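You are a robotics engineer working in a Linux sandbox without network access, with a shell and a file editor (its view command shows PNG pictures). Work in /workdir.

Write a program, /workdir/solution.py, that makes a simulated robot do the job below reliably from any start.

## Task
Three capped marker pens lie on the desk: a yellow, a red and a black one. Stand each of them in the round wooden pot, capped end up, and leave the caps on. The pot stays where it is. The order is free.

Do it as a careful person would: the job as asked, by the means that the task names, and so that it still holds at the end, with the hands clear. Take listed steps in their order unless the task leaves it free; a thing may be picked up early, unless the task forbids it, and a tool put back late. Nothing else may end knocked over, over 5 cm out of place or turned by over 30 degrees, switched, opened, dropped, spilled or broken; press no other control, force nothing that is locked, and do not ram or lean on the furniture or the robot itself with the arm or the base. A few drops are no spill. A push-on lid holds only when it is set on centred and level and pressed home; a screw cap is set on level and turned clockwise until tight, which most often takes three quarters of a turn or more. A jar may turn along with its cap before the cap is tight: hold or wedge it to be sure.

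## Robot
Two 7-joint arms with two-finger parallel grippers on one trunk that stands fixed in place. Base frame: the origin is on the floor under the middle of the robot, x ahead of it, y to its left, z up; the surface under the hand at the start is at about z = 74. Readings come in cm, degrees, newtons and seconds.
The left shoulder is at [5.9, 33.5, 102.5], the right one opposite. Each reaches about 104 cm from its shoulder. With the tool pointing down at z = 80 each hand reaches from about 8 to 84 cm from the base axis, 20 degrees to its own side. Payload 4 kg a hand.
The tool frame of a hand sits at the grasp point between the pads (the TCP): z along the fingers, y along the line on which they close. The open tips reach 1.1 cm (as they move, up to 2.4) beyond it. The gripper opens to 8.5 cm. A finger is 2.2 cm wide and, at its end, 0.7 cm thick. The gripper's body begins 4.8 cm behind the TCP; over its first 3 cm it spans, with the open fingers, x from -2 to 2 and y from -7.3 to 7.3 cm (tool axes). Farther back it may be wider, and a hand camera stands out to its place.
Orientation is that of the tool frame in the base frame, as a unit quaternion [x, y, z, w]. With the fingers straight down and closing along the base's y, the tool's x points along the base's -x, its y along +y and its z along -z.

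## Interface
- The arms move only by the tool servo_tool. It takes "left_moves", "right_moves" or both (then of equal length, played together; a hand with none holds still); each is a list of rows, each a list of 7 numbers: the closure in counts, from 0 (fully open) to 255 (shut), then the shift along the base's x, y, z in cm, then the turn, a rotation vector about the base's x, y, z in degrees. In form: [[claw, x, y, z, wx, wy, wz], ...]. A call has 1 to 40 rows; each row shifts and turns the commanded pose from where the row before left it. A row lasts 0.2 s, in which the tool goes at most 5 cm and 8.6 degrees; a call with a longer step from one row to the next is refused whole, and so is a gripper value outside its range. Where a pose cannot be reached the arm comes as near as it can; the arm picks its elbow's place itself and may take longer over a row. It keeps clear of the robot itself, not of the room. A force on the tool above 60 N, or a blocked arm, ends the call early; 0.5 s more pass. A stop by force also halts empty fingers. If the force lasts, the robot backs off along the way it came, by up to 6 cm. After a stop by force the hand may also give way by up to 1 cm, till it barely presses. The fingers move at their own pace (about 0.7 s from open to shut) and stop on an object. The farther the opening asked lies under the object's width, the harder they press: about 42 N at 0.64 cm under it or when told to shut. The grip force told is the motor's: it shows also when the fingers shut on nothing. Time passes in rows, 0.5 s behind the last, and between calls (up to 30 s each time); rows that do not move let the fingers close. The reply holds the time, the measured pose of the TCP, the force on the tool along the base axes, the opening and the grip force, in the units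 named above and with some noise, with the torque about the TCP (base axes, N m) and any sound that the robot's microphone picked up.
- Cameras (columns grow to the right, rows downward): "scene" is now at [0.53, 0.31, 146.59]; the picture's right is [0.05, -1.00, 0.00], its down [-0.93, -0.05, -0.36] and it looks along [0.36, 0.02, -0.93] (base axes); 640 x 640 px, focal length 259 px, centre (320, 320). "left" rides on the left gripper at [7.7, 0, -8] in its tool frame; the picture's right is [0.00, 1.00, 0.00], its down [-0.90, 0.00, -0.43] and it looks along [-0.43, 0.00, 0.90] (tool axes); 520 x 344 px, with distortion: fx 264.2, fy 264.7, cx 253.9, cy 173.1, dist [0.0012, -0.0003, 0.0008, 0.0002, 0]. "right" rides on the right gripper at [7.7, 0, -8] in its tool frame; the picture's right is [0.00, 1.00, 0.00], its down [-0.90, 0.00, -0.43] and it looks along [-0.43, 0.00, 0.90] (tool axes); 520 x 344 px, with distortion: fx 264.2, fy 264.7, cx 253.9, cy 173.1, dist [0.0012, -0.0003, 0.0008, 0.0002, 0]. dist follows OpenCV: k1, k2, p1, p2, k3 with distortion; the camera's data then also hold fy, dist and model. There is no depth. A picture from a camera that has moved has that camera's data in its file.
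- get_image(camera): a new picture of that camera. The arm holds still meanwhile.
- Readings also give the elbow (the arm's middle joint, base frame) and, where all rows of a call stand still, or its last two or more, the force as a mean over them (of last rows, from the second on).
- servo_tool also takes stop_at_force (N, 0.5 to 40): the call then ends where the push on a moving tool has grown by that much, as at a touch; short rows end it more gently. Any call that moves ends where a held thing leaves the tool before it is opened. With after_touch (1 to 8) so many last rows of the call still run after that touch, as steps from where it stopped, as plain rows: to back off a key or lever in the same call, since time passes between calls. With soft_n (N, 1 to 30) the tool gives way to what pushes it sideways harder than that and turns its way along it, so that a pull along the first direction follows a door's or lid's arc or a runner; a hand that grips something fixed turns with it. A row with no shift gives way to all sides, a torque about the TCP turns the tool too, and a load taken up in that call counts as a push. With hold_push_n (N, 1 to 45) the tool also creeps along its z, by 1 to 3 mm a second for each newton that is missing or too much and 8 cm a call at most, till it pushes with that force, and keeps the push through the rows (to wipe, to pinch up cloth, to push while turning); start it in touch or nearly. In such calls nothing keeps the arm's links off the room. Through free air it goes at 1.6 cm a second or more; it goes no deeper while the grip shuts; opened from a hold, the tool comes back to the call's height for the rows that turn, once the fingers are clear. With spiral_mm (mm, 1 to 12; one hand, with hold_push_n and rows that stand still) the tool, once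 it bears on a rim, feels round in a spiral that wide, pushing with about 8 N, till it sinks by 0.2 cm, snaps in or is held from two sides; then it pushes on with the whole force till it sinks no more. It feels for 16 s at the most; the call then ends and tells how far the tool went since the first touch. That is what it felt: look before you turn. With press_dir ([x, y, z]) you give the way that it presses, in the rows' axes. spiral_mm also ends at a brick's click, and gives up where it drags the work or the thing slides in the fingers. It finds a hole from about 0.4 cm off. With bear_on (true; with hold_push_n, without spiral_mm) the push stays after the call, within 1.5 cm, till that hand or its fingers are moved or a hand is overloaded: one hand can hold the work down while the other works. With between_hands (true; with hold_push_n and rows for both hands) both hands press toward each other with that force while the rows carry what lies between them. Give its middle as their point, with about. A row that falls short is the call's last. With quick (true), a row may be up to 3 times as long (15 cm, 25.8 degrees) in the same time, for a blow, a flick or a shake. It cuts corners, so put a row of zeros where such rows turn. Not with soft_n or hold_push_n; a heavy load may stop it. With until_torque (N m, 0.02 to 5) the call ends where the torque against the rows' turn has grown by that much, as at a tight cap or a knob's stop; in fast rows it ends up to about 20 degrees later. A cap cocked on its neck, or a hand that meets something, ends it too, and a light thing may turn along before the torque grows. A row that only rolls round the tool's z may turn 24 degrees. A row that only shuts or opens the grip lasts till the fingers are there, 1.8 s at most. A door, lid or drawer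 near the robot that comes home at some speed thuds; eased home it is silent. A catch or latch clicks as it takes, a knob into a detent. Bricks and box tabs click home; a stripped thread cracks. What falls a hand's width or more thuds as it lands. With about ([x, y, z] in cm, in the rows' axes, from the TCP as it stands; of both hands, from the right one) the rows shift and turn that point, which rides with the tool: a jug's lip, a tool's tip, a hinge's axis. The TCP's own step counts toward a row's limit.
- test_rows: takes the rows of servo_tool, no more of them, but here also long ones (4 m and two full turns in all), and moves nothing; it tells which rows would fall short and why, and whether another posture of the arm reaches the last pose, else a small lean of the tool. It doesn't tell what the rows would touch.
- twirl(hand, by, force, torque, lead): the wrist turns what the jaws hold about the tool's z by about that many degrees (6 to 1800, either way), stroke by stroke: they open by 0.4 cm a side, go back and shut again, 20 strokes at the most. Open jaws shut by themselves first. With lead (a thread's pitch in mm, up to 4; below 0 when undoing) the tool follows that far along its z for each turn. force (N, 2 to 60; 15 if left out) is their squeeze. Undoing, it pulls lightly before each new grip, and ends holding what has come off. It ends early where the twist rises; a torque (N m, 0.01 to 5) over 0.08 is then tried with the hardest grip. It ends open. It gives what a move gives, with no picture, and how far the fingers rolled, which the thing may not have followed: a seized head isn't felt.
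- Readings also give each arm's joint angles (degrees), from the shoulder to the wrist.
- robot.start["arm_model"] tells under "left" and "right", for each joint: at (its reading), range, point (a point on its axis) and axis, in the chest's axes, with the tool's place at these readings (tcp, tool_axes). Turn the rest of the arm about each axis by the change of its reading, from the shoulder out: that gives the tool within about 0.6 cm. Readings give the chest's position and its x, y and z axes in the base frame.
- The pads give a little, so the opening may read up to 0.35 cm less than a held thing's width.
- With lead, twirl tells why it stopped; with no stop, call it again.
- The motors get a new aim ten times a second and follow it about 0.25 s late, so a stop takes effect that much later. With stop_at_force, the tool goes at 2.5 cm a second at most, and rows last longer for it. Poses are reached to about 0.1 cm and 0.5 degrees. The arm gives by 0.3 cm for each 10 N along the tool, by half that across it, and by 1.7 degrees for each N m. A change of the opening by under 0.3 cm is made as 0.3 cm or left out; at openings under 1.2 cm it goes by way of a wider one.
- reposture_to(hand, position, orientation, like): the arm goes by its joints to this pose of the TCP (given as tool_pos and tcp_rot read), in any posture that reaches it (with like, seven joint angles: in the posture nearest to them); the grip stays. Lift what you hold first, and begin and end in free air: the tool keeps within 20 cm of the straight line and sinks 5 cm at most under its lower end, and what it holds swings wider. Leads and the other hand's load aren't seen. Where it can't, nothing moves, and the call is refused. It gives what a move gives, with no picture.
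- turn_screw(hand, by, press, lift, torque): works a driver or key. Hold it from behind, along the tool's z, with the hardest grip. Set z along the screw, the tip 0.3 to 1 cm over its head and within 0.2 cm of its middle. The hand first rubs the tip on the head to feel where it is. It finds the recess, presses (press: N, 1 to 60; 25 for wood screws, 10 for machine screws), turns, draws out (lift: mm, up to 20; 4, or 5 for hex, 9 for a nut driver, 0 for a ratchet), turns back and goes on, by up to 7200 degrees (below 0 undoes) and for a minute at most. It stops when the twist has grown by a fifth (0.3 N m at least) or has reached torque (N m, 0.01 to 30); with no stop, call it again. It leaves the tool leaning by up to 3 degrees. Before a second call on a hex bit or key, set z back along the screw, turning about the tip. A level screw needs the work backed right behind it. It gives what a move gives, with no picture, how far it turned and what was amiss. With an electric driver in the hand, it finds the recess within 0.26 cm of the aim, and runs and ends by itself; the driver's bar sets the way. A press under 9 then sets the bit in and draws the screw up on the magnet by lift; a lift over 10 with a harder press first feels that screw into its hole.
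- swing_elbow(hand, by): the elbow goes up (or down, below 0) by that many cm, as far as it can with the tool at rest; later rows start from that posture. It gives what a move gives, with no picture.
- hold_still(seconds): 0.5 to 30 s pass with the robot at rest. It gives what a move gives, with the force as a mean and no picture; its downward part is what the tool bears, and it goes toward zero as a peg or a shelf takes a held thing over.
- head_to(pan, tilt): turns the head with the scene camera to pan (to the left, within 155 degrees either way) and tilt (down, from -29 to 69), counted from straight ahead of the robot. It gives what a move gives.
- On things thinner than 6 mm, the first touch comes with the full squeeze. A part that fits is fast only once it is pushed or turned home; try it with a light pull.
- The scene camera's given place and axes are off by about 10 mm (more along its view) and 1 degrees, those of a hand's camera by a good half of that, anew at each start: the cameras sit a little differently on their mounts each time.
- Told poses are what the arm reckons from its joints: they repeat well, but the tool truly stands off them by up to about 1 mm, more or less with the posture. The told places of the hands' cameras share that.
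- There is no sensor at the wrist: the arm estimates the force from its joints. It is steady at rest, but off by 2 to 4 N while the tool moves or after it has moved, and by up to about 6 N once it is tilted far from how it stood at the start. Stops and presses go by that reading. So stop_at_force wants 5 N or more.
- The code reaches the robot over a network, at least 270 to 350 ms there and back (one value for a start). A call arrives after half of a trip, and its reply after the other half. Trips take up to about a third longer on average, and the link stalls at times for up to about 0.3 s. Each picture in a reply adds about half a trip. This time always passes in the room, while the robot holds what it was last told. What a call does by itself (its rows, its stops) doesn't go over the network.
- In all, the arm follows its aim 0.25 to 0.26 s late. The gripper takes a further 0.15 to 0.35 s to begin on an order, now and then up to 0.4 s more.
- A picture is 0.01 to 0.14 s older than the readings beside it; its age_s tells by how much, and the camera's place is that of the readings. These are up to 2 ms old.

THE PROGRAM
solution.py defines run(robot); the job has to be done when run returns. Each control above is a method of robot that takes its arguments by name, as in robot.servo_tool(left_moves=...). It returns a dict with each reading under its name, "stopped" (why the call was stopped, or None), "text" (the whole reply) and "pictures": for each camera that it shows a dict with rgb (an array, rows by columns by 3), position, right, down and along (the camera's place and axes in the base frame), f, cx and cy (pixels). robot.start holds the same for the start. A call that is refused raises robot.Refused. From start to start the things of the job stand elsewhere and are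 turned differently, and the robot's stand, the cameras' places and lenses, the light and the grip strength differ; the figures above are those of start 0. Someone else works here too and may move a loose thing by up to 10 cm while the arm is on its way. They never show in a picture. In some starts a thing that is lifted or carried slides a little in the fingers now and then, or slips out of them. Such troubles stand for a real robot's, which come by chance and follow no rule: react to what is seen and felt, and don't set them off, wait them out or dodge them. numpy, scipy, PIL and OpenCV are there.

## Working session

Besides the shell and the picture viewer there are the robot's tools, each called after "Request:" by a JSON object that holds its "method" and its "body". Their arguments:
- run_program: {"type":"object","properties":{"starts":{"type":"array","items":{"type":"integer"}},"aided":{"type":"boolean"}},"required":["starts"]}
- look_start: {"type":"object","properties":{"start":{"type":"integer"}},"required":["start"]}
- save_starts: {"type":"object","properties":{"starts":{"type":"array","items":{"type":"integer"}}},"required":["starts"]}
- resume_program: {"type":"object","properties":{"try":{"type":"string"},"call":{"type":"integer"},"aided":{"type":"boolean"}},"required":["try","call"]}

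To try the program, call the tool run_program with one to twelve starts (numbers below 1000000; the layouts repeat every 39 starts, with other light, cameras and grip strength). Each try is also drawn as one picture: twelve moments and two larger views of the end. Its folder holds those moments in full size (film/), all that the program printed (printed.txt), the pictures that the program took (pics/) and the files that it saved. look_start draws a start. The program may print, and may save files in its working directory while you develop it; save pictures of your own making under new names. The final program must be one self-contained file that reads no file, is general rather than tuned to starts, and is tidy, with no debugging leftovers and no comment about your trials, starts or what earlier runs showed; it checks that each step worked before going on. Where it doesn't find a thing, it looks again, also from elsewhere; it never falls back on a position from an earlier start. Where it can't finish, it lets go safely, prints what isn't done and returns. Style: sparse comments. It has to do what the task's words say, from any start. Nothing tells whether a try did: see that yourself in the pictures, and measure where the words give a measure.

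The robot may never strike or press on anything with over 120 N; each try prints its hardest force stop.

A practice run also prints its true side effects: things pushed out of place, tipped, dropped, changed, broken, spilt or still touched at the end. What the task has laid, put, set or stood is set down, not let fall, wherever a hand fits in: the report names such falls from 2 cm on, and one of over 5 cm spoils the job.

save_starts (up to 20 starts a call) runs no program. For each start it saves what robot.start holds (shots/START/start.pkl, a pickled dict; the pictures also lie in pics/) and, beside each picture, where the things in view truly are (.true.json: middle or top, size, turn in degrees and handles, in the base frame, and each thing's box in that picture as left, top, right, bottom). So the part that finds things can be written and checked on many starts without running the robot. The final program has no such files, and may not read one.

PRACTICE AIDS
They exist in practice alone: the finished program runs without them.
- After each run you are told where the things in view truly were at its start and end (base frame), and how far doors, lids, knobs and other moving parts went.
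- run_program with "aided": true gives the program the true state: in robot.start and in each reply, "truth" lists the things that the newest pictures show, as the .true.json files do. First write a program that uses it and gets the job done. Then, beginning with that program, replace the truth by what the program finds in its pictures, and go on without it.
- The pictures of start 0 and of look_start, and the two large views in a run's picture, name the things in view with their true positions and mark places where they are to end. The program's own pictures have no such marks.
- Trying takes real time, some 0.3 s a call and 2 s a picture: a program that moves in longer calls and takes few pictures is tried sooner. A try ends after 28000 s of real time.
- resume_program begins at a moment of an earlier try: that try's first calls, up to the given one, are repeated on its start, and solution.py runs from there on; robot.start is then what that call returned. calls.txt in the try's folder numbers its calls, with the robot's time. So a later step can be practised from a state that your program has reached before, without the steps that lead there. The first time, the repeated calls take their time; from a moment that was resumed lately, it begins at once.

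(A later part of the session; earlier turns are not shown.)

View /workdir/runs/002_start1/pics/000_scene.png

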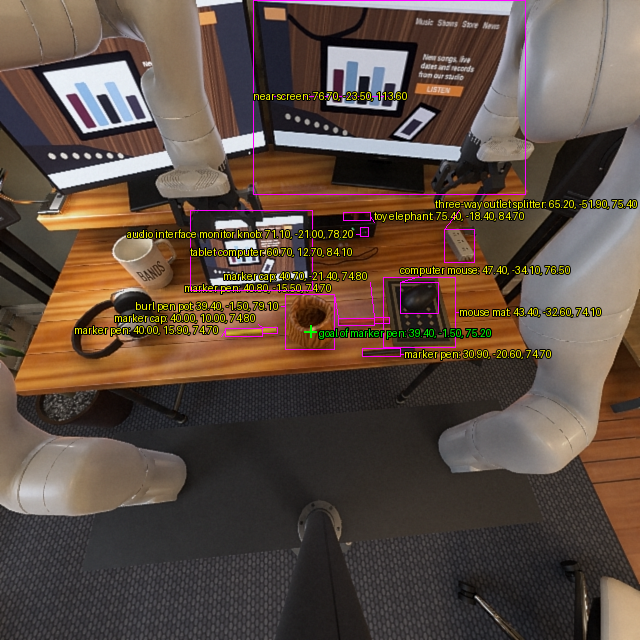

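```bash
cd /workdir; cat > tab.py <<'E'
import json,pickle,glob
for s in range(40):
    th={}
    for c in ['scene','left','right']:
        for t in json.load(open(f'shots/{s}/pics/000_{c}.true.json'))['things']:
            th[(t['name'],tuple(t.get('centre',t.get('top'))))]=t
    d=pickle.load(open(f'shots/{s}/start.pkl','rb'))
    print('==',s,d['left_tool_pos'],d['right_tool_pos'],d['head pan, tilt'],d['chest position'])
    for (n,c),t in sorted(th.items()):
        if any(w in n for w in ['marker','pot','tablet computer','mat']):
            print('   ',n,c,t.get('size'),t.get('yaw'),t.get('tilt'),t.get('foot_top_z'))
E
python3 tab.py | head -330
```

```text
== 0 [51.43, 17.59, 102.5] [48.1, -25.31, 100.01] [2.9, 68.8] [0.01, 0.0, 102.48]
    marker cap (35.7, -21.4, 74.8) [1.6, 1.6, 4.0] -1.0 90 [73.7, 75.9]
    marker pen (25.9, -20.6, 74.7) [1.4, 1.3, 12.2] 0.0 89 [74.0, 75.5]
    marker pen (35.0, 15.9, 74.7) [1.4, 1.3, 12.2] 0.0 89 [74.0, 75.5]
    marker pen (35.8, -15.5, 74.7) [1.4, 1.3, 12.2] -1.0 90 [73.8, 75.7]
    mouse mat (38.4, -32.6, 74.1) [23.0, 17.0, 0.3] -4.0 0 [74.0, 74.3]
    pen pot (36.0, -1.1, 75.2) [7.6, 7.6] 80.0 None None
    tablet computer (55.7, 12.7, 84.1) [31.0, 11.1, 20.1] -89.0 0 [74.0, 94.1]
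== 1 [44.09, 13.23, 106.87] [55.16, -36.72, 102.14] [-5.2, 60.3] [0.0, -0.01, 102.49]
    burl pen pot (39.4, -1.5, 79.1) [13.2, 12.9, 10.3] -179.0 0 [74.0, 84.3]
    marker cap (40.0, 10.0, 74.8) [1.6, 1.6, 4.0] 0.0 89 [74.0, 75.7]
    marker cap (40.7, -21.4, 74.8) [1.6, 1.6, 4.0] -1.0 90 [73.7, 75.9]
    marker pen (30.9, -20.6, 74.7) [1.4, 1.3, 12.2] 0.0 89 [74.0, 75.5]
    marker pen (40.0, 15.9, 74.7) [1.4, 1.3, 12.2] 0.0 89 [74.0, 75.5]
    marker pen (40.8, -15.5, 74.7) [1.4, 1.3, 12.2] -1.0 90 [73.8, 75.7]
    mouse mat (43.4, -32.6, 74.1) [23.0, 17.0, 0.3] -4.0 0 [74.0, 74.3]
    pen pot (39.4, -1.5, 75.2) [7.6, 7.6] -179.0 None None
    tablet computer (60.7, 12.7, 84.1) [31.0, 11.1, 20.1] -89.0 0 [74.0, 94.1]
== 2 [45.36, 7.64, 106.55] [47.18, -41.3, 101.68] [-6.8, 50.8] [-0.01, -0.01, 102.48]
    burl pen pot (56.0, -18.6, 79.1) [13.2, 12.9, 10.3] 174.0 0 [74.0, 84.3]
    marker cap (35.9, -31.5, 74.8) [1.6, 1.6, 4.0] 0.0 89 [74.0, 75.7]
    marker cap (45.0, 5.0, 74.8) [1.6, 1.6, 4.0] 0.0 89 [74.0, 75.7]
    marker cap (45.7, -26.4, 74.8) [1.6, 1.6, 4.0] -1.0 90 [73.7, 75.9]
    marker pen (35.9, -25.6, 74.7) [1.4, 1.3, 12.2] 0.0 89 [74.0, 75.5]
    marker pen (45.0, 10.9, 74.7) [1.4, 1.3, 12.2] 0.0 89 [74.0, 75.5]
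    marker pen (45.8, -20.5, 74.7) [1.4, 1.3, 12.2] -1.0 90 [73.8, 75.7]
    mouse mat (48.4, -37.6, 74.1) [23.0, 17.0, 0.3] -4.0 0 [74.0, 74.3]
    tablet computer (65.7, 7.7, 84.1) [31.0, 11.1, 20.1] -89.0 0 [74.0, 94.1]
== 3 [45.44, 7.21, 103.07] [49.82, -35.77, 101.88] [-21.8, 59.0] [0.01, 0.01, 102.5]
    burl pen pot (56.6, -20.8, 79.1) [13.2, 12.9, 10.3] 95.0 0 [74.0, 84.3]
    marker cap (35.9, -31.5, 74.8) [1.6, 1.6, 4.0] 0.0 89 [74.0, 75.7]
    marker cap (45.0, 5.0, 74.8) [1.6, 1.6, 4.0] 0.0 89 [74.0, 75.7]
    marker cap (45.7, -26.4, 74.8) [1.6, 1.6, 4.0] -1.0 90 [73.7, 75.9]
    marker pen (35.9, -25.6, 74.7) [1.4, 1.3, 12.2] 0.0 89 [74.0, 75.5]
    marker pen (45.0, 10.9, 74.7) [1.4, 1.3, 12.2] 0.0 89 [74.0, 75.5]
    marker pen (45.8, -20.5, 74.7) [1.4, 1.3, 12.2] -1.0 90 [73.8, 75.7]
    mouse mat (48.4, -37.6, 74.1) [23.0, 17.0, 0.3] -4.0 0 [74.0, 74.3]
    tablet computer (65.7, 7.7, 84.1) [31.0, 11.1, 20.1] -89.0 0 [74.0, 94.1]
== 4 [52.33, 14.59, 99.46] [48.4, -24.74, 105.61] [-2.0, 64.1] [0.01, 0.01, 102.49]
    burl pen pot (51.3, -7.7, 79.1) [13.2, 12.9, 10.3] 90.0 0 [74.0, 84.3]
    marker cap (30.9, -21.5, 74.8) [1.6, 1.6, 4.0] 0.0 89 [74.0, 75.7]
    marker cap (40.0, 15.0, 74.8) [1.6, 1.6, 4.0] 0.0 89 [74.0, 75.7]
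    marker cap (40.7, -16.4, 74.8) [1.6, 1.6, 4.0] -1.0 90 [73.7, 75.9]
    marker pen (30.9, -15.6, 74.7) [1.4, 1.3, 12.2] 0.0 89 [74.0, 75.5]
    marker pen (40.0, 20.9, 74.7) [1.4, 1.3, 12.2] 0.0 89 [74.0, 75.5]
    marker pen (40.8, -10.5, 74.7) [1.4, 1.3, 12.2] -1.0 90 [73.8, 75.7]
    mouse mat (43.4, -27.6, 74.1) [23.0, 17.0, 0.3] -4.0 0 [74.0, 74.3]
    tablet computer (60.7, 17.7, 84.1) [31.0, 11.1, 20.1] -89.0 0 [74.0, 94.1]
== 5 [52.26, 14.92, 97.79] [52.46, -27.37, 100.0] [-6.2, 67.0] [-0.01, -0.0, 102.47]
    burl pen pot (51.2, 0.0, 79.1) [13.2, 12.9, 10.3] -3.0 0 [74.0, 84.3]
    marker cap (35.9, -26.5, 74.8) [1.6, 1.6, 4.0] 0.0 89 [74.0, 75.7]
    marker cap (45.0, 10.0, 74.8) [1.6, 1.6, 4.0] 0.0 89 [74.0, 75.7]
    marker cap (45.7, -21.4, 74.8) [1.6, 1.6, 4.0] -1.0 90 [73.7, 75.9]
    marker pen (35.9, -20.6, 74.7) [1.4, 1.3, 12.2] 0.0 89 [74.0, 75.5]
    marker pen (45.0, 15.9, 74.7) [1.4, 1.3, 12.2] 0.0 89 [74.0, 75.5]
    marker pen (45.8, -15.5, 74.7) [1.4, 1.3, 12.2] -1.0 90 [73.8, 75.7]
    mouse mat (48.4, -32.6, 74.1) [23.0, 17.0, 0.3] -4.0 0 [74.0, 74.3]
    tablet computer (65.7, 12.7, 84.1) [31.0, 11.1, 20.1] -89.0 0 [74.0, 94.1]
== 6 [44.55, 11.44, 106.67] [53.53, -32.66, 99.62] [0.0, 68.8] [0.0, -0.0, 102.47]
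    burl pen pot (39.9, -1.3, 79.1) [13.2, 12.9, 10.3] -177.0 0 [74.0, 84.3]
    marker cap (40.0, 10.0, 74.8) [1.6, 1.6, 4.0] 0.0 89 [74.0, 75.7]
    marker cap (40.7, -21.4, 74.8) [1.6, 1.6, 4.0] -1.0 90 [73.7, 75.9]
    marker pen (30.9, -20.6, 74.7) [1.4, 1.3, 12.2] 0.0 89 [74.0, 75.5]
    marker pen (40.0, 15.9, 74.7) [1.4, 1.3, 12.2] 0.0 89 [74.0, 75.5]
    marker pen (40.8, -15.5, 74.7) [1.4, 1.3, 12.2] -1.0 90 [73.8, 75.7]
    mouse mat (43.4, -32.6, 74.1) [23.0, 17.0, 0.3] -4.0 0 [74.0, 74.3]
    pen pot (39.9, -1.3, 75.2) [7.6, 7.6] -177.0 None None
    tablet computer (60.7, 12.7, 84.1) [31.0, 11.1, 20.1] -89.0 0 [74.0, 94.1]
== 7 [44.09, 12.95, 104.55] [47.85, -25.75, 101.27] [-8.4, 68.8] [-0.01, -0.02, 102.48]
    burl pen pot (45.1, -0.7, 79.1) [13.2, 12.9, 10.3] 1.0 0 [74.0, 84.3]
    marker cap (30.9, -26.5, 74.8) [1.6, 1.6, 4.0] 0.0 89 [74.0, 75.7]
    marker cap (40.0, 10.0, 74.8) [1.6, 1.6, 4.0] 0.0 89 [74.0, 75.7]
    marker cap (40.7, -21.4, 74.8) [1.6, 1.6, 4.0] -1.0 90 [73.7, 75.9]
    marker pen (30.9, -20.6, 74.7) [1.4, 1.3, 12.2] 0.0 89 [74.0, 75.5]
    marker pen (40.0, 15.9, 74.7) [1.4, 1.3, 12.2] 0.0 89 [74.0, 75.5]
    marker pen (40.8, -15.5, 74.7) [1.4, 1.3, 12.2] -1.0 90 [73.8, 75.7]
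    mouse mat (43.4, -32.6, 74.1) [23.0, 17.0, 0.3] -4.0 0 [74.0, 74.3]
    pen pot (45.1, -0.7, 75.2) [7.6, 7.6] 1.0 None None
    tablet computer (60.7, 12.7, 84.1) [31.0, 11.1, 20.1] -89.0 0 [74.0, 94.1]
== 8 [52.78, 13.13, 99.31] [48.92, -23.65, 99.16] [8.1, 67.3] [-0.02, -0.01, 102.48]
    burl pen pot (52.5, -8.9, 79.1) [13.2, 12.9, 10.3] 155.0 0 [74.0, 84.3]
    marker cap (30.9, -21.5, 74.8) [1.6, 1.6, 4.0] 0.0 89 [74.0, 75.7]
    marker cap (40.0, 15.0, 74.8) [1.6, 1.6, 4.0] 0.0 89 [74.0, 75.7]
    marker cap (40.7, -16.4, 74.8) [1.6, 1.6, 4.0] -1.0 90 [73.7, 75.9]
    marker pen (30.9, -15.6, 74.7) [1.4, 1.3, 12.2] 0.0 89 [74.0, 75.5]
    marker pen (40.0, 20.9, 74.7) [1.4, 1.3, 12.2] 0.0 89 [74.0, 75.5]
    marker pen (40.8, -10.5, 74.7) [1.4, 1.3, 12.2] -1.0 90 [73.8, 75.7]
    mouse mat (43.4, -27.6, 74.1) [23.0, 17.0, 0.3] -4.0 0 [74.0, 74.3]
    tablet computer (60.7, 17.7, 84.1) [31.0, 11.1, 20.1] -89.0 0 [74.0, 94.1]
== 9 [51.92, 15.94, 99.78] [45.61, -29.53, 107.03] [-3.5, 59.7] [-0.0, 0.0, 102.49]
    burl pen pot (53.0, 0.0, 79.1) [13.2, 12.9, 10.3] 0.0 0 [74.0, 84.3]
    marker cap (35.9, -31.5, 74.8) [1.6, 1.6, 4.0] 0.0 89 [74.0, 75.7]
    marker cap (45.0, 5.0, 74.8) [1.6, 1.6, 4.0] 0.0 89 [74.0, 75.7]
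    marker cap (45.7, -26.4, 74.8) [1.6, 1.6, 4.0] -1.0 90 [73.7, 75.9]
    marker pen (35.9, -25.6, 74.7) [1.4, 1.3, 12.2] 0.0 89 [74.0, 75.5]
    marker pen (45.0, 10.9, 74.7) [1.4, 1.3, 12.2] 0.0 89 [74.0, 75.5]
    marker pen (45.8, -20.5, 74.7) [1.4, 1.3, 12.2] -1.0 90 [73.8, 75.7]
    mouse mat (48.4, -37.6, 74.1) [23.0, 17.0, 0.3] -4.0 0 [74.0, 74.3]
    tablet computer (65.7, 7.7, 84.1) [31.0, 11.1, 20.1] -89.0 0 [74.0, 94.1]
== 10 [45.32, 7.89, 104.63] [50.51, -44.97, 106.01] [-11.5, 62.7] [0.01, 0.0, 102.48]
    burl pen pot (45.1, -6.6, 79.1) [13.2, 12.9, 10.3] 179.0 0 [74.0, 84.3]
    marker cap (30.9, -31.5, 74.8) [1.6, 1.6, 4.0] 0.0 89 [74.0, 75.7]
    marker cap (40.0, 5.0, 74.8) [1.6, 1.6, 4.0] 0.0 89 [74.0, 75.7]
    marker cap (40.7, -26.4, 74.8) [1.6, 1.6, 4.0] -1.0 90 [73.7, 75.9]
    marker pen (30.9, -25.6, 74.7) [1.4, 1.3, 12.2] 0.0 89 [74.0, 75.5]
    marker pen (40.0, 10.9, 74.7) [1.4, 1.3, 12.2] 0.0 89 [74.0, 75.5]
    marker pen (40.8, -20.5, 74.7) [1.4, 1.3, 12.2] -1.0 90 [73.8, 75.7]
    mouse mat (43.4, -37.6, 74.1) [23.0, 17.0, 0.3] -4.0 0 [74.0, 74.3]
    pen pot (45.1, -6.6, 75.2) [7.6, 7.6] 179.0 None None
    tablet computer (60.7, 7.7, 84.1) [31.0, 11.1, 20.1] -89.0 0 [74.0, 94.1]
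== 11 [45.44, 6.96, 106.14] [43.87, -32.11, 106.07] [3.9, 57.1] [0.0, 0.01, 102.47]
    burl pen pot (34.6, -5.8, 79.1) [13.2, 12.9, 10.3] -99.0 0 [74.0, 84.3]
    marker cap (30.9, -31.5, 74.8) [1.6, 1.6, 4.0] 0.0 89 [74.0, 75.7]
    marker cap (40.0, 5.0, 74.8) [1.6, 1.6, 4.0] 0.0 89 [74.0, 75.7]
    marker cap (40.7, -26.4, 74.8) [1.6, 1.6, 4.0] -1.0 90 [73.7, 75.9]
    marker pen (30.9, -25.6, 74.7) [1.4, 1.3, 12.2] 0.0 89 [74.0, 75.5]
    marker pen (40.0, 10.9, 74.7) [1.4, 1.3, 12.2] 0.0 89 [74.0, 75.5]
    marker pen (40.8, -20.5, 74.7) [1.4, 1.3, 12.2] -1.0 90 [73.8, 75.7]
    mouse mat (43.4, -37.6, 74.1) [23.0, 17.0, 0.3] -4.0 0 [74.0, 74.3]
    pen pot (34.6, -5.8, 75.2) [7.6, 7.6] -99.0 None None
    tablet computer (60.7, 7.7, 84.1) [31.0, 11.1, 20.1] -89.0 0 [74.0, 94.1]
== 12 [48.01, 25.51, 104.25] [53.03, -23.9, 97.39] [3.9, 59.3] [-0.0, 0.0, 102.49]
    marker cap (35.7, -16.4, 74.8) [1.6, 1.6, 4.0] -1.0 90 [73.7, 75.9]
    marker pen (25.9, -15.6, 74.7) [1.4, 1.3, 12.2] 0.0 89 [74.0, 75.5]
    marker pen (35.0, 20.9, 74.7) [1.4, 1.3, 12.2] 0.0 89 [74.0, 75.5]
    marker pen (35.8, -10.5, 74.7) [1.4, 1.3, 12.2] -1.0 90 [73.8, 75.7]
    mouse mat (38.4, -27.6, 74.1) [23.0, 17.0, 0.3] -4.0 0 [74.0, 74.3]
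    pen pot (43.0, 10.0, 75.2) [7.6, 7.6] 0.0 None None
    tablet computer (55.7, 17.7, 84.1) [31.0, 11.1, 20.1] -89.0 0 [74.0, 94.1]
== 13 [52.95, 12.27, 97.65] [47.67, -26.1, 101.94] [9.7, 53.1] [-0.0, 0.01, 102.48]
    burl pen pot (49.7, -1.0, 79.1) [13.2, 12.9, 10.3] 171.0 0 [74.0, 84.3]
    marker cap (35.9, -26.5, 74.8) [1.6, 1.6, 4.0] 0.0 89 [74.0, 75.7]
    marker cap (45.0, 10.0, 74.8) [1.6, 1.6, 4.0] 0.0 89 [74.0, 75.7]
    marker cap (45.7, -21.4, 74.8) [1.6, 1.6, 4.0] -1.0 90 [73.7, 75.9]
    marker pen (35.9, -20.6, 74.7) [1.4, 1.3, 12.2] 0.0 89 [74.0, 75.5]
    marker pen (45.0, 15.9, 74.7) [1.4, 1.3, 12.2] 0.0 89 [74.0, 75.5]
    marker pen (45.8, -15.5, 74.7) [1.4, 1.3, 12.2] -1.0 90 [73.8, 75.7]
    mouse mat (48.4, -32.6, 74.1) [23.0, 17.0, 0.3] -4.0 0 [74.0, 74.3]
    pen pot (49.7, -1.0, 75.2) [7.6, 7.6] 171.0 None None
    tablet computer (65.7, 12.7, 84.1) [31.0, 11.1, 20.1] -89.0 0 [74.0, 94.1]
== 14 [52.3, 25.53, 96.46] [50.07, -21.27, 97.76] [9.3, 53.1] [0.01, -0.01, 102.49]
    burl pen pot (48.0, 10.0, 79.1) [13.2, 12.9, 10.3] 0.0 0 [74.0, 84.3]
    marker cap (30.9, -21.5, 74.8) [1.6, 1.6, 4.0] 0.0 89 [74.0, 75.7]
    marker cap (40.0, 15.0, 74.8) [1.6, 1.6, 4.0] 0.0 89 [74.0, 75.7]
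    marker cap (40.7, -16.4, 74.8) [1.6, 1.6, 4.0] -1.0 90 [73.7, 75.9]
    marker pen (30.9, -15.6, 74.7) [1.4, 1.3, 12.2] 0.0 89 [74.0, 75.5]
    marker pen (40.0, 20.9, 74.7) [1.4, 1.3, 12.2] 0.0 89 [74.0, 75.5]
    marker pen (40.8, -10.5, 74.7) [1.4, 1.3, 12.2] -1.0 90 [73.8, 75.7]
    mouse mat (43.4, -27.6, 74.1) [23.0, 17.0, 0.3] -4.0 0 [74.0, 74.3]
    tablet computer (60.7, 17.7, 84.1) [31.0, 11.1, 20.1] -89.0 0 [74.0, 94.1]
== 15 [50.71, 19.28, 104.21] [50.03, -21.27, 102.58] [5.7, 58.1] [0.0, 0.0, 102.5]
    burl pen pot (53.0, 5.0, 79.1) [13.2, 12.9, 10.3] 0.0 0 [74.0, 84.3]
    marker cap (35.9, -26.5, 74.8) [1.6, 1.6, 4.0] 0.0 89 [74.0, 75.7]
    marker cap (45.0, 10.0, 74.8) [1.6, 1.6, 4.0] 0.0 89 [74.0, 75.7]
    marker cap (45.7, -21.4, 74.8) [1.6, 1.6, 4.0] -1.0 90 [73.7, 75.9]
    marker pen (35.9, -20.6, 74.7) [1.4, 1.3, 12.2] 0.0 89 [74.0, 75.5]
    marker pen (45.0, 15.9, 74.7) [1.4, 1.3, 12.2] 0.0 89 [74.0, 75.5]
    marker pen (45.8, -15.5, 74.7) [1.4, 1.3, 12.2] -1.0 90 [73.8, 75.7]
    mouse mat (48.4, -32.6, 74.1) [23.0, 17.0, 0.3] -4.0 0 [74.0, 74.3]
    tablet computer (65.7, 12.7, 84.1) [31.0, 11.1, 20.1] -89.0 0 [74.0, 94.1]
== 16 [53.15, 11.28, 97.39] [47.31, -36.94, 103.05] [-15.8, 60.7] [0.0, 0.01, 102.49]
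    burl pen pot (43.0, 0.0, 79.1) [13.2, 12.9, 10.3] 0.0 0 [74.0, 84.3]
    marker cap (35.0, 5.0, 74.8) [1.6, 1.6, 4.0] 0.0 89 [74.0, 75.7]
    marker cap (35.7, -26.4, 74.8) [1.6, 1.6, 4.0] -1.0 90 [73.7, 75.9]
    marker pen (25.9, -25.6, 74.7) [1.4, 1.3, 12.2] 0.0 89 [74.0, 75.5]
    marker pen (35.0, 10.9, 74.7) [1.4, 1.3, 12.2] 0.0 89 [74.0, 75.5]
    marker pen (35.8, -20.5, 74.7) [1.4, 1.3, 12.2] -1.0 90 [73.8, 75.7]
    mouse mat (38.4, -37.6, 74.1) [23.0, 17.0, 0.3] -4.0 0 [74.0, 74.3]
    pen pot (43.0, 0.0, 75.2) [7.6, 7.6] 0.0 None None
    tablet computer (55.7, 7.7, 84.1) [31.0, 11.1, 20.1] -89.0 0 [74.0, 94.1]
== 17 [45.5, 6.74, 107.26] [43.83, -32.2, 105.9] [-24.3, 59.7] [0.01, 0.0, 102.48]
    burl pen pot (48.0, 0.0, 79.1) [13.2, 12.9, 10.3] 0.0 0 [74.0, 84.3]
    marker cap (30.9, -31.5, 74.8) [1.6, 1.6, 4.0] 0.0 89 [74.0, 75.7]
    marker cap (40.0, 5.0, 74.8) [1.6, 1.6, 4.0] 0.0 89 [74.0, 75.7]
    marker cap (40.7, -26.4, 74.8) [1.6, 1.6, 4.0] -1.0 90 [73.7, 75.9]
    marker pen (30.9, -25.6, 74.7) [1.4, 1.3, 12.2] 0.0 89 [74.0, 75.5]
    marker pen (40.0, 10.9, 74.7) [1.4, 1.3, 12.2] 0.0 89 [74.0, 75.5]
    marker pen (40.8, -20.5, 74.7) [1.4, 1.3, 12.2] -1.0 90 [73.8, 75.7]
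    mouse mat (43.4, -37.6, 74.1) [23.0, 17.0, 0.3] -4.0 0 [74.0, 74.3]
    pen pot (48.0, 0.0, 75.2) [7.6, 7.6] 0.0 None None
    tablet computer (60.7, 7.7, 84.1) [31.0, 11.1, 20.1] -89.0 0 [74.0, 94.1]
== 18 [52.67, 13.15, 99.21] [49.08, -23.3, 105.48] [-19.2, 58.6] [0.0, -0.01, 102.47]
    burl pen pot (43.0, 5.0, 79.1) [13.2, 12.9, 10.3] 0.0 0 [74.0, 84.3]
    marker cap (35.0, 10.0, 74.8) [1.6, 1.6, 4.0] 0.0 89 [74.0, 75.7]
    marker cap (35.7, -21.4, 74.8) [1.6, 1.6, 4.0] -1.0 90 [73.7, 75.9]
    marker pen (25.9, -20.6, 74.7) [1.4, 1.3, 12.2] 0.0 89 [74.0, 75.5]
    marker pen (35.0, 15.9, 74.7) [1.4, 1.3, 12.2] 0.0 89 [74.0, 75.5]
    marker pen (35.8, -15.5, 74.7) [1.4, 1.3, 12.2] -1.0 90 [73.8, 75.7]
    mouse mat (38.4, -32.6, 74.1) [23.0, 17.0, 0.3] -4.0 0 [74.0, 74.3]
    pen pot (43.0, 5.0, 75.2) [7.6, 7.6] 0.0 None None
    tablet computer (55.7, 12.7, 84.1) [31.0, 11.1, 20.1] -89.0 0 [74.0, 94.1]
== 19 [49.75, 21.69, 102.42] [46.73, -27.74, 107.25] [-6.1, 68.8] [-0.02, -0.0, 102.47]
    burl pen pot (48.0, 5.0, 79.1) [13.2, 12.9, 10.3] 0.0 0 [74.0, 84.3]
    marker cap (30.9, -26.5, 74.8) [1.6, 1.6, 4.0] 0.0 89 [74.0, 75.7]
    marker cap (40.0, 10.0, 74.8) [1.6, 1.6, 4.0] 0.0 89 [74.0, 75.7]
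    marker cap (40.7, -21.4, 74.8) [1.6, 1.6, 4.0] -1.0 90 [73.7, 75.9]
    marker pen (30.9, -20.6, 74.7) [1.4, 1.3, 12.2] 0.0 89 [74.0, 75.5]
    marker pen (40.0, 15.9, 74.7) [1.4, 1.3, 12.2] 0.0 89 [74.0, 75.5]
    marker pen (40.8, -15.5, 74.7) [1.4, 1.3, 12.2] -1.0 90 [73.8, 75.7]
    mouse mat (43.4, -32.6, 74.1) [23.0, 17.0, 0.3] -4.0 0 [74.0, 74.3]
    tablet computer (60.7, 12.7, 84.1) [31.0, 11.1, 20.1] -89.0 0 [74.0, 94.1]
== 20 [50.75, 19.38, 99.83] [49.89, -21.67, 97.61] [7.0, 64.5] [0.0, -0.0, 102.47]
    burl pen pot (48.0, 10.0, 79.1) [13.2, 12.9, 10.3] 0.0 0 [74.0, 84.3]
    marker cap (30.9, -21.5, 74.8) [1.6, 1.6, 4.0] 0.0 89 [74.0, 75.7]
    marker cap (40.0, 15.0, 74.8) [1.6, 1.6, 4.0] 0.0 89 [74.0, 75.7]
    marker cap (40.7, -16.4, 74.8) [1.6, 1.6, 4.0] -1.0 90 [73.7, 75.9]
    marker pen (30.9, -15.6, 74.7) [1.4, 1.3, 12.2] 0.0 89 [74.0, 75.5]
    marker pen (40.0, 20.9, 74.7) [1.4, 1.3, 12.2] 0.0 89 [74.0, 75.5]
    marker pen (40.8, -10.5, 74.7) [1.4, 1.3, 12.2] -1.0 90 [73.8, 75.7]
    mouse mat (43.4, -27.6, 74.1) [23.0, 17.0, 0.3] -4.0 0 [74.0, 74.3]
    pen pot (48.0, 10.0, 75.2) [7.6, 7.6] 0.0 None None
    tablet computer (60.7, 17.7, 84.1) [31.0, 11.1, 20.1] -89.0 0 [74.0, 94.1]
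== 21 [49.81, 21.66, 101.28] [48.48, -24.55, 103.17] [-10.9, 54.9] [-0.01, -0.0, 102.49]
    burl pen pot (53.0, 5.0, 79.1) [13.2, 12.9, 10.3] 0.0 0 [74.0, 84.3]
    marker cap (35.9, -26.5, 74.8) [1.6, 1.6, 4.0] 0.0 89 [74.0, 75.7]
    marker cap (45.0, 10.0, 74.8) [1.6, 1.6, 4.0] 0.0 89 [74.0, 75.7]
    marker cap (45.7, -21.4, 74.8) [1.6, 1.6, 4.0] -1.0 90 [73.7, 75.9]
    marker pen (35.9, -20.6, 74.7) [1.4, 1.3, 12.2] 0.0 89 [74.0, 75.5]
    marker pen (45.0, 15.9, 74.7) [1.4, 1.3, 12.2] 0.0 89 [74.0, 75.5]
    marker pen (45.8, -15.5, 74.7) [1.4, 1.3, 12.2] -1.0 90 [73.8, 75.7]
    mouse mat (48.4, -32.6, 74.1) [23.0, 17.0, 0.3] -4.0 0 [74.0, 74.3]
    tablet computer (65.7, 12.7, 84.1) [31.0, 11.1, 20.1] -89.0 0 [74.0, 94.1]
== 22 [45.67, 5.32, 98.84] [55.85, -49.3, 97.79] [-18.1, 64.7] [0.01, -0.01, 102.48]
    burl pen pot (43.0, 0.0, 79.1) [13.2, 12.9, 10.3] 0.0 0 [74.0, 84.3]
    marker cap (35.0, 5.0, 74.8) [1.6, 1.6, 4.0] 0.0 89 [74.0, 75.7]
    marker pen (25.9, -25.6, 74.7) [1.4, 1.3, 12.2] 0.0 89 [74.0, 75.5]
    marker pen (35.0, 10.9, 74.7) [1.4, 1.3, 12.2] 0.0 89 [74.0, 75.5]
    marker pen (35.8, -20.5, 74.7) [1.4, 1.3, 12.2] -1.0 90 [73.8, 75.7]
    mouse mat (38.4, -37.6, 74.1) [23.0, 17.0, 0.3] -4.0 0 [74.0, 74.3]
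    pen pot (43.0, 0.0, 75.2) [7.6, 7.6] 0.0 None None
    tablet computer (55.7, 7.7, 84.1) [31.0, 11.1, 20.1] -89.0 0 [74.0, 94.1]
== 23 [45.33, 7.46, 106.7] [50.78, -28.74, 96.8] [-6.0, 50.0] [0.0, -0.01, 102.5]
    burl pen pot (48.0, 0.0, 79.1) [13.2, 12.9, 10.3] 0.0 0 [74.0, 84.3]
    marker cap (30.9, -31.5, 74.8) [1.6, 1.6, 4.0] 0.0 89 [74.0, 75.7]
    marker cap (40.7, -26.4, 74.8) [1.6, 1.6, 4.0] -1.0 90 [73.7, 75.9]
    marker pen (30.9, -25.6, 74.7) [1.4, 1.3, 12.2] 0.0 89 [74.0, 75.5]
    marker pen (40.0, 10.9, 74.7) [1.4, 1.3, 12.2] 0.0 89 [74.0, 75.5]
    marker pen (40.8, -20.5, 74.7) [1.4, 1.3, 12.2] -1.0 90 [73.8, 75.7]
    mouse mat (43.4, -37.6, 74.1) [23.0, 17.0, 0.3] -4.0 0 [74.0, 74.3]
    pen pot (48.0, 0.0, 75.2) [7.6, 7.6] 0.0 None None
    tablet computer (60.7, 7.7, 84.1) [31.0, 11.1, 20.1] -89.0 0 [74.0, 94.1]
== 24 [42.29, 18.07, 106.33] [54.76, -30.56, 99.47] [-2.2, 60.7] [-0.01, 0.01, 102.48]
    burl pen pot (43.0, 5.0, 79.1) [13.2, 12.9, 10.3] 0.0 0 [74.0, 84.3]
    marker cap (35.7, -21.4, 74.8) [1.6, 1.6, 4.0] -1.0 90 [73.7, 75.9]
    marker pen (25.9, -20.6, 74.7) [1.4, 1.3, 12.2] 0.0 89 [74.0, 75.5]
    marker pen (35.0, 15.9, 74.7) [1.4, 1.3, 12.2] 0.0 89 [74.0, 75.5]
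    marker pen (35.8, -15.5, 74.7) [1.4, 1.3, 12.2] -1.0 90 [73.8, 75.7]
    mouse mat (38.4, -32.6, 74.1) [23.0, 17.0, 0.3] -4.0 0 [74.0, 74.3]
    pen pot (43.0, 5.0, 75.2) [7.6, 7.6] 0.0 None None
    tablet computer (55.7, 12.7, 84.1) [31.0, 11.1, 20.1] -89.0 0 [74.0, 94.1]
== 25 [44.7, 10.85, 106.54] [53.89, -32.04, 99.01] [-1.4, 56.0] [-0.02, -0.01, 102.49]
    burl pen pot (48.0, 5.0, 79.1) [13.2, 12.9, 10.3] 0.0 0 [74.0, 84.3]
    marker cap (30.9, -26.5, 74.8) [1.6, 1.6, 4.0] 0.0 89 [74.0, 75.7]
    marker cap (40.0, 10.0, 74.8) [1.6, 1.6, 4.0] 0.0 89 [74.0, 75.7]
    marker cap (40.7, -21.4, 74.8) [1.6, 1.6, 4.0] -1.0 90 [73.7, 75.9]
    marker pen (30.9, -20.6, 74.7) [1.4, 1.3, 12.2] 0.0 89 [74.0, 75.5]
    marker pen (40.0, 15.9, 74.7) [1.4, 1.3, 12.2] 0.0 89 [74.0, 75.5]
    marker pen (40.8, -15.5, 74.7) [1.4, 1.3, 12.2] -1.0 90 [73.8, 75.7]
    mouse mat (43.4, -32.6, 74.1) [23.0, 17.0, 0.3] -4.0 0 [74.0, 74.3]
    pen pot (48.0, 5.0, 75.2) [7.6, 7.6] 0.0 None None
    tablet computer (60.7, 12.7, 84.1) [31.0, 11.1, 20.1] -89.0 0 [74.0, 94.1]
== 26 [44.1, 13.05, 106.58] [50.12, -21.18, 103.69] [8.4, 60.2] [-0.01, -0.0, 102.49]
    burl pen pot (53.0, 5.0, 79.1) [13.2, 12.9, 10.3] 0.0 0 [74.0, 84.3]
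    marker cap (35.9, -26.5, 74.8) [1.6, 1.6, 4.0] 0.0 89 [74.0, 75.7]
    marker cap (45.0, 10.0, 74.8) [1.6, 1.6, 4.0] 0.0 89 [74.0, 75.7]
    marker cap (45.7, -21.4, 74.8) [1.6, 1.6, 4.0] -1.0 90 [73.7, 75.9]
    marker pen (35.9, -20.6, 74.7) [1.4, 1.3, 12.2] 0.0 89 [74.0, 75.5]
    marker pen (45.0, 15.9, 74.7) [1.4, 1.3, 12.2] 0.0 89 [74.0, 75.5]
    marker pen (45.8, -15.5, 74.7) [1.4, 1.3, 12.2] -1.0 90 [73.8, 75.7]
    mouse mat (48.4, -32.6, 74.1) [23.0, 17.0, 0.3] -4.0 0 [74.0, 74.3]
    pen pot (53.0, 5.0, 75.2) [7.6, 7.6] 0.0 None None
    tablet computer (65.7, 12.7, 84.1) [31.0, 11.1, 20.1] -89.0 0 [74.0, 94.1]
== 27 [53.47, 9.48, 99.3] [50.17, -37.33, 98.13] [-6.4, 68.8] [0.0, 0.01, 102.51]
    burl pen pot (43.0, 0.0, 79.1) [13.2, 12.9, 10.3] 0.0 0 [74.0, 84.3]
    marker cap (35.0, 5.0, 74.8) [1.6, 1.6, 4.0] 0.0 89 [74.0, 75.7]
    marker cap (35.7, -26.4, 74.8) [1.6, 1.6, 4.0] -1.0 90 [73.7, 75.9]
    marker pen (25.9, -25.6, 74.7) [1.4, 1.3, 12.2] 0.0 89 [74.0, 75.5]
    marker pen (35.0, 10.9, 74.7) [1.4, 1.3, 12.2] 0.0 89 [74.0, 75.5]
    marker pen (35.8, -20.5, 74.7) [1.4, 1.3, 12.2] -1.0 90 [73.8, 75.7]
    mouse mat (38.4, -37.6, 74.1) [23.0, 17.0, 0.3] -4.0 0 [74.0, 74.3]
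    pen pot (43.0, 0.0, 75.2) [7.6, 7.6] 0.0 None None
    tablet computer (55.7, 7.7, 84.1) [31.0, 11.1, 20.1] -89.0 0 [74.0, 94.1]
== 28 [53.66, 8.64, 99.61] [53.39, -32.85, 99.21] [-19.2, 63.3] [-0.01, -0.0, 102.48]
    burl pen pot (48.0, 0.0, 79.1) [13.2, 12.9, 10.3] 0.0 0 [74.0, 84.3]
    marker cap (40.0, 5.0, 74.8) [1.6, 1.6, 4.0] 0.0 89 [74.0, 75.7]
    marker cap (40.7, -26.4, 74.8) [1.6, 1.6, 4.0] -1.0 90 [73.7, 75.9]
    marker pen (30.9, -25.6, 74.7) [1.4, 1.3, 12.2] 0.0 89 [74.0, 75.5]
    marker pen (40.0, 10.9, 74.7) [1.4, 1.3, 12.2] 0.0 89 [74.0, 75.5]
    marker pen (40.8, -20.5, 74.7) [1.4, 1.3, 12.2] -1.0 90 [73.8, 75.7]
    mouse mat (43.4, -37.6, 74.1) [23.0, 17.0, 0.3] -4.0 0 [74.0, 74.3]
    pen pot (48.0, 0.0, 75.2) [7.6, 7.6] 0.0 None None
    tablet computer (60.7, 7.7, 84.1) [31.0, 11.1, 20.1] -89.0 0 [74.0, 94.1]
== 29 [52.62, 13.52, 98.55] [46.62, -28.0, 102.58] [0.1, 65.6] [-0.0, 0.01, 102.47]
    burl pen pot (43.0, 5.0, 79.1) [13.2, 12.9, 10.3] 0.0 0 [74.0, 84.3]
    marker cap (25.9, -26.5, 74.8) [1.6, 1.6, 4.0] 0.0 89 [74.0, 75.7]
    marker cap (35.0, 10.0, 74.8) [1.6, 1.6, 4.0] 0.0 89 [74.0, 75.7]
    marker cap (35.7, -21.4, 74.8) [1.6, 1.6, 4.0] -1.0 90 [73.7, 75.9]
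    marker pen (25.9, -20.6, 74.7) [1.4, 1.3, 12.2] 0.0 89 [74.0, 75.5]
    marker pen (35.0, 15.9, 74.7) [1.4, 1.3, 12.2] 0.0 89 [74.0, 75.5]
    marker pen (35.8, -15.5, 74.7) [1.4, 1.3, 12.2] -1.0 90 [73.8, 75.7]
    mouse mat (38.4, -32.6, 74.1) [23.0, 17.0, 0.3] -4.0 0 [74.0, 74.3]
    pen pot (43.0, 5.0, 75.2) [7.6, 7.6] 0.0 None None
    tablet computer (55.7, 12.7, 84.1) [31.0, 11.1, 20.1] -89.0 0 [74.0, 94.1]
== 30 [52.64, 13.45, 96.96] [49.43, -22.64, 106.19] [-17.6, 64.7] [0.01, -0.0, 102.48]
    burl pen pot (48.0, 5.0, 79.1) [13.2, 12.9, 10.3] 0.0 0 [74.0, 84.3]
    marker cap (40.0, 10.0, 74.8) [1.6, 1.6, 4.0] 0.0 89 [74.0, 75.7]
    marker cap (40.7, -21.4, 74.8) [1.6, 1.6, 4.0] -1.0 90 [73.7, 75.9]
    marker pen (30.9, -20.6, 74.7) [1.4, 1.3, 12.2] 0.0 89 [74.0, 75.5]
    marker pen (40.0, 15.9, 74.7) [1.4, 1.3, 12.2] 0.0 89 [74.0, 75.5]
    marker pen (40.8, -15.5, 74.7) [1.4, 1.3, 12.2] -1.0 90 [73.8, 75.7]
    mouse mat (43.4, -32.6, 74.1) [23.0, 17.0, 0.3] -4.0 0 [74.0, 74.3]
    pen pot (48.0, 5.0, 75.2) [7.6, 7.6] 0.0 None None
    tablet computer (60.7, 12.7, 84.1) [31.0, 11.1, 20.1] -89.0 0 [74.0, 94.1]
== 31 [53.01, 11.88, 98.53] [46.68, -27.82, 102.35] [-2.8, 58.7] [-0.01, -0.02, 102.5]
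    burl pen pot (43.0, 5.0, 79.1) [13.2, 12.9, 10.3] 0.0 0 [74.0, 84.3]
    marker cap (35.0, 10.0, 74.8) [1.6, 1.6, 4.0] 0.0 89 [74.0, 75.7]
    marker cap (35.7, -21.4, 74.8) [1.6, 1.6, 4.0] -1.0 90 [73.7, 75.9]
    marker pen (25.9, -20.6, 74.7) [1.4, 1.3, 12.2] 0.0 89 [74.0, 75.5]
    marker pen (35.0, 15.9, 74.7) [1.4, 1.3, 12.2] 0.0 89 [74.0, 75.5]
    marker pen (35.8, -15.5, 74.7) [1.4, 1.3, 12.2] -1.0 90 [73.8, 75.7]
    mouse mat (38.4, -32.6, 74.1) [23.0, 17.0, 0.3] -4.0 0 [74.0, 74.3]
    pen pot (43.0, 5.0, 75.2) [7.6, 7.6] 0.0 None None
    tablet computer (55.7, 12.7, 84.1) [31.0, 11.1, 20.1] -89.0 0 [74.0, 94.1]
== 32 [51.5, 17.4, 98.59] [49.37, -22.64, 105.35] [-11.9, 53.9] [-0.01, 0.01, 102.48]
    burl pen pot (48.0, 5.0, 79.1) [13.2, 12.9, 10.3] 0.0 0 [74.0, 84.3]
    marker cap (40.0, 10.0, 74.8) [1.6, 1.6, 4.0] 0.0 89 [74.0, 75.7]
    marker cap (40.7, -21.4, 74.8) [1.6, 1.6, 4.0] -1.0 90 [73.7, 75.9]
    marker pen (30.9, -20.6, 74.7) [1.4, 1.3, 12.2] 0.0 89 [74.0, 75.5]
    marker pen (40.0, 15.9, 74.7) [1.4, 1.3, 12.2] 0.0 89 [74.0, 75.5]
    marker pen (40.8, -15.5, 74.7) [1.4, 1.3, 12.2] -1.0 90 [73.8, 75.7]
```

```bash
cd /workdir; python3 tab.py | tail -75 | grep -E "==|pot"; mkdir -p v; cat > mont.py <<'E'
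import pickle,cv2,numpy as np,sys
def proj(p,P):
    d=np.array(P)-p['position']; z=d@p['along']
    return p['cx']+p['f']*(d@p['right'])/z, p['cy']+p['f']*(d@p['down'])/z
for g in range(0,40,8):
    tiles=[]
    for s in range(g,g+8):
        d=pickle.load(open(f'shots/{s}/start.pkl','rb')); p=d['pictures']['scene']
        u,v=proj(p,[42,-4,74]); u=int(u);v=int(v)
        im=np.pad(p['rgb'],((200,200),(200,200),(0,0)))[v+200-75:v+200+65,u+200-130:u+200+130]
        im=cv2.resize(im,None,fx=3,fy=3,interpolation=cv2.INTER_CUBIC)
        cv2.putText(im,str(s),(5,25),0,0.8,(0,255,0),2)
        tiles.append(im)
    m=np.vstack([np.hstack(tiles[i:i+2]) for i in range(0,8,2)])
    cv2.imwrite(f'v/m{g}.png',m[:,:,::-1])
E
python3 mont.py
```

```text
    pen pot (48.0, 5.0, 75.2) [7.6, 7.6] 0.0 None None
== 33 [52.92, 12.59, 103.05] [52.33, -34.68, 100.75] [3.1, 68.8] [0.01, 0.0, 102.49]
    burl pen pot (43.0, 5.0, 79.1) [13.2, 12.9, 10.3] 0.0 0 [74.0, 84.3]
    pen pot (43.0, 5.0, 75.2) [7.6, 7.6] 0.0 None None
== 34 [49.85, 21.65, 101.74] [50.38, -20.34, 102.91] [5.7, 68.7] [-0.01, -0.01, 102.47]
    burl pen pot (48.0, 5.0, 79.1) [13.2, 12.9, 10.3] 0.0 0 [74.0, 84.3]
== 35 [51.81, 16.33, 96.85] [52.78, -34.01, 100.78] [-1.8, 68.8] [-0.0, 0.01, 102.47]
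    burl pen pot (43.0, 5.0, 79.1) [13.2, 12.9, 10.3] 0.0 0 [74.0, 84.3]
    pen pot (43.0, 5.0, 75.2) [7.6, 7.6] 0.0 None None
== 36 [51.99, 15.79, 104.05] [48.72, -24.05, 101.19] [-1.7, 65.7] [0.0, -0.01, 102.48]
    burl pen pot (48.0, 5.0, 79.1) [13.2, 12.9, 10.3] 0.0 0 [74.0, 84.3]
    pen pot (48.0, 5.0, 75.2) [7.6, 7.6] 0.0 None None
== 37 [52.16, 15.35, 99.22] [48.26, -31.79, 103.86] [-18.5, 49.5] [0.0, -0.01, 102.47]
    burl pen pot (48.0, 5.0, 79.1) [13.2, 12.9, 10.3] 0.0 0 [74.0, 84.3]
    pen pot (48.0, 5.0, 75.2) [7.6, 7.6] 0.0 None None
== 38 [49.83, 21.73, 105.92] [53.33, -32.97, 98.41] [-3.7, 58.7] [0.01, -0.01, 102.47]
    burl pen pot (48.0, 5.0, 79.1) [13.2, 12.9, 10.3] 0.0 0 [74.0, 84.3]
    pen pot (48.0, 5.0, 75.2) [7.6, 7.6] 0.0 None None
== 39 [52.95, 12.22, 101.35] [47.86, -25.78, 102.99] [5.9, 55.8] [0.0, -0.02, 102.48]
    burl pen pot (36.0, -1.1, 79.1) [13.2, 12.9, 10.3] 80.0 0 [74.0, 84.3]
    pen pot (36.0, -1.1, 75.2) [7.6, 7.6] 80.0 None None
```

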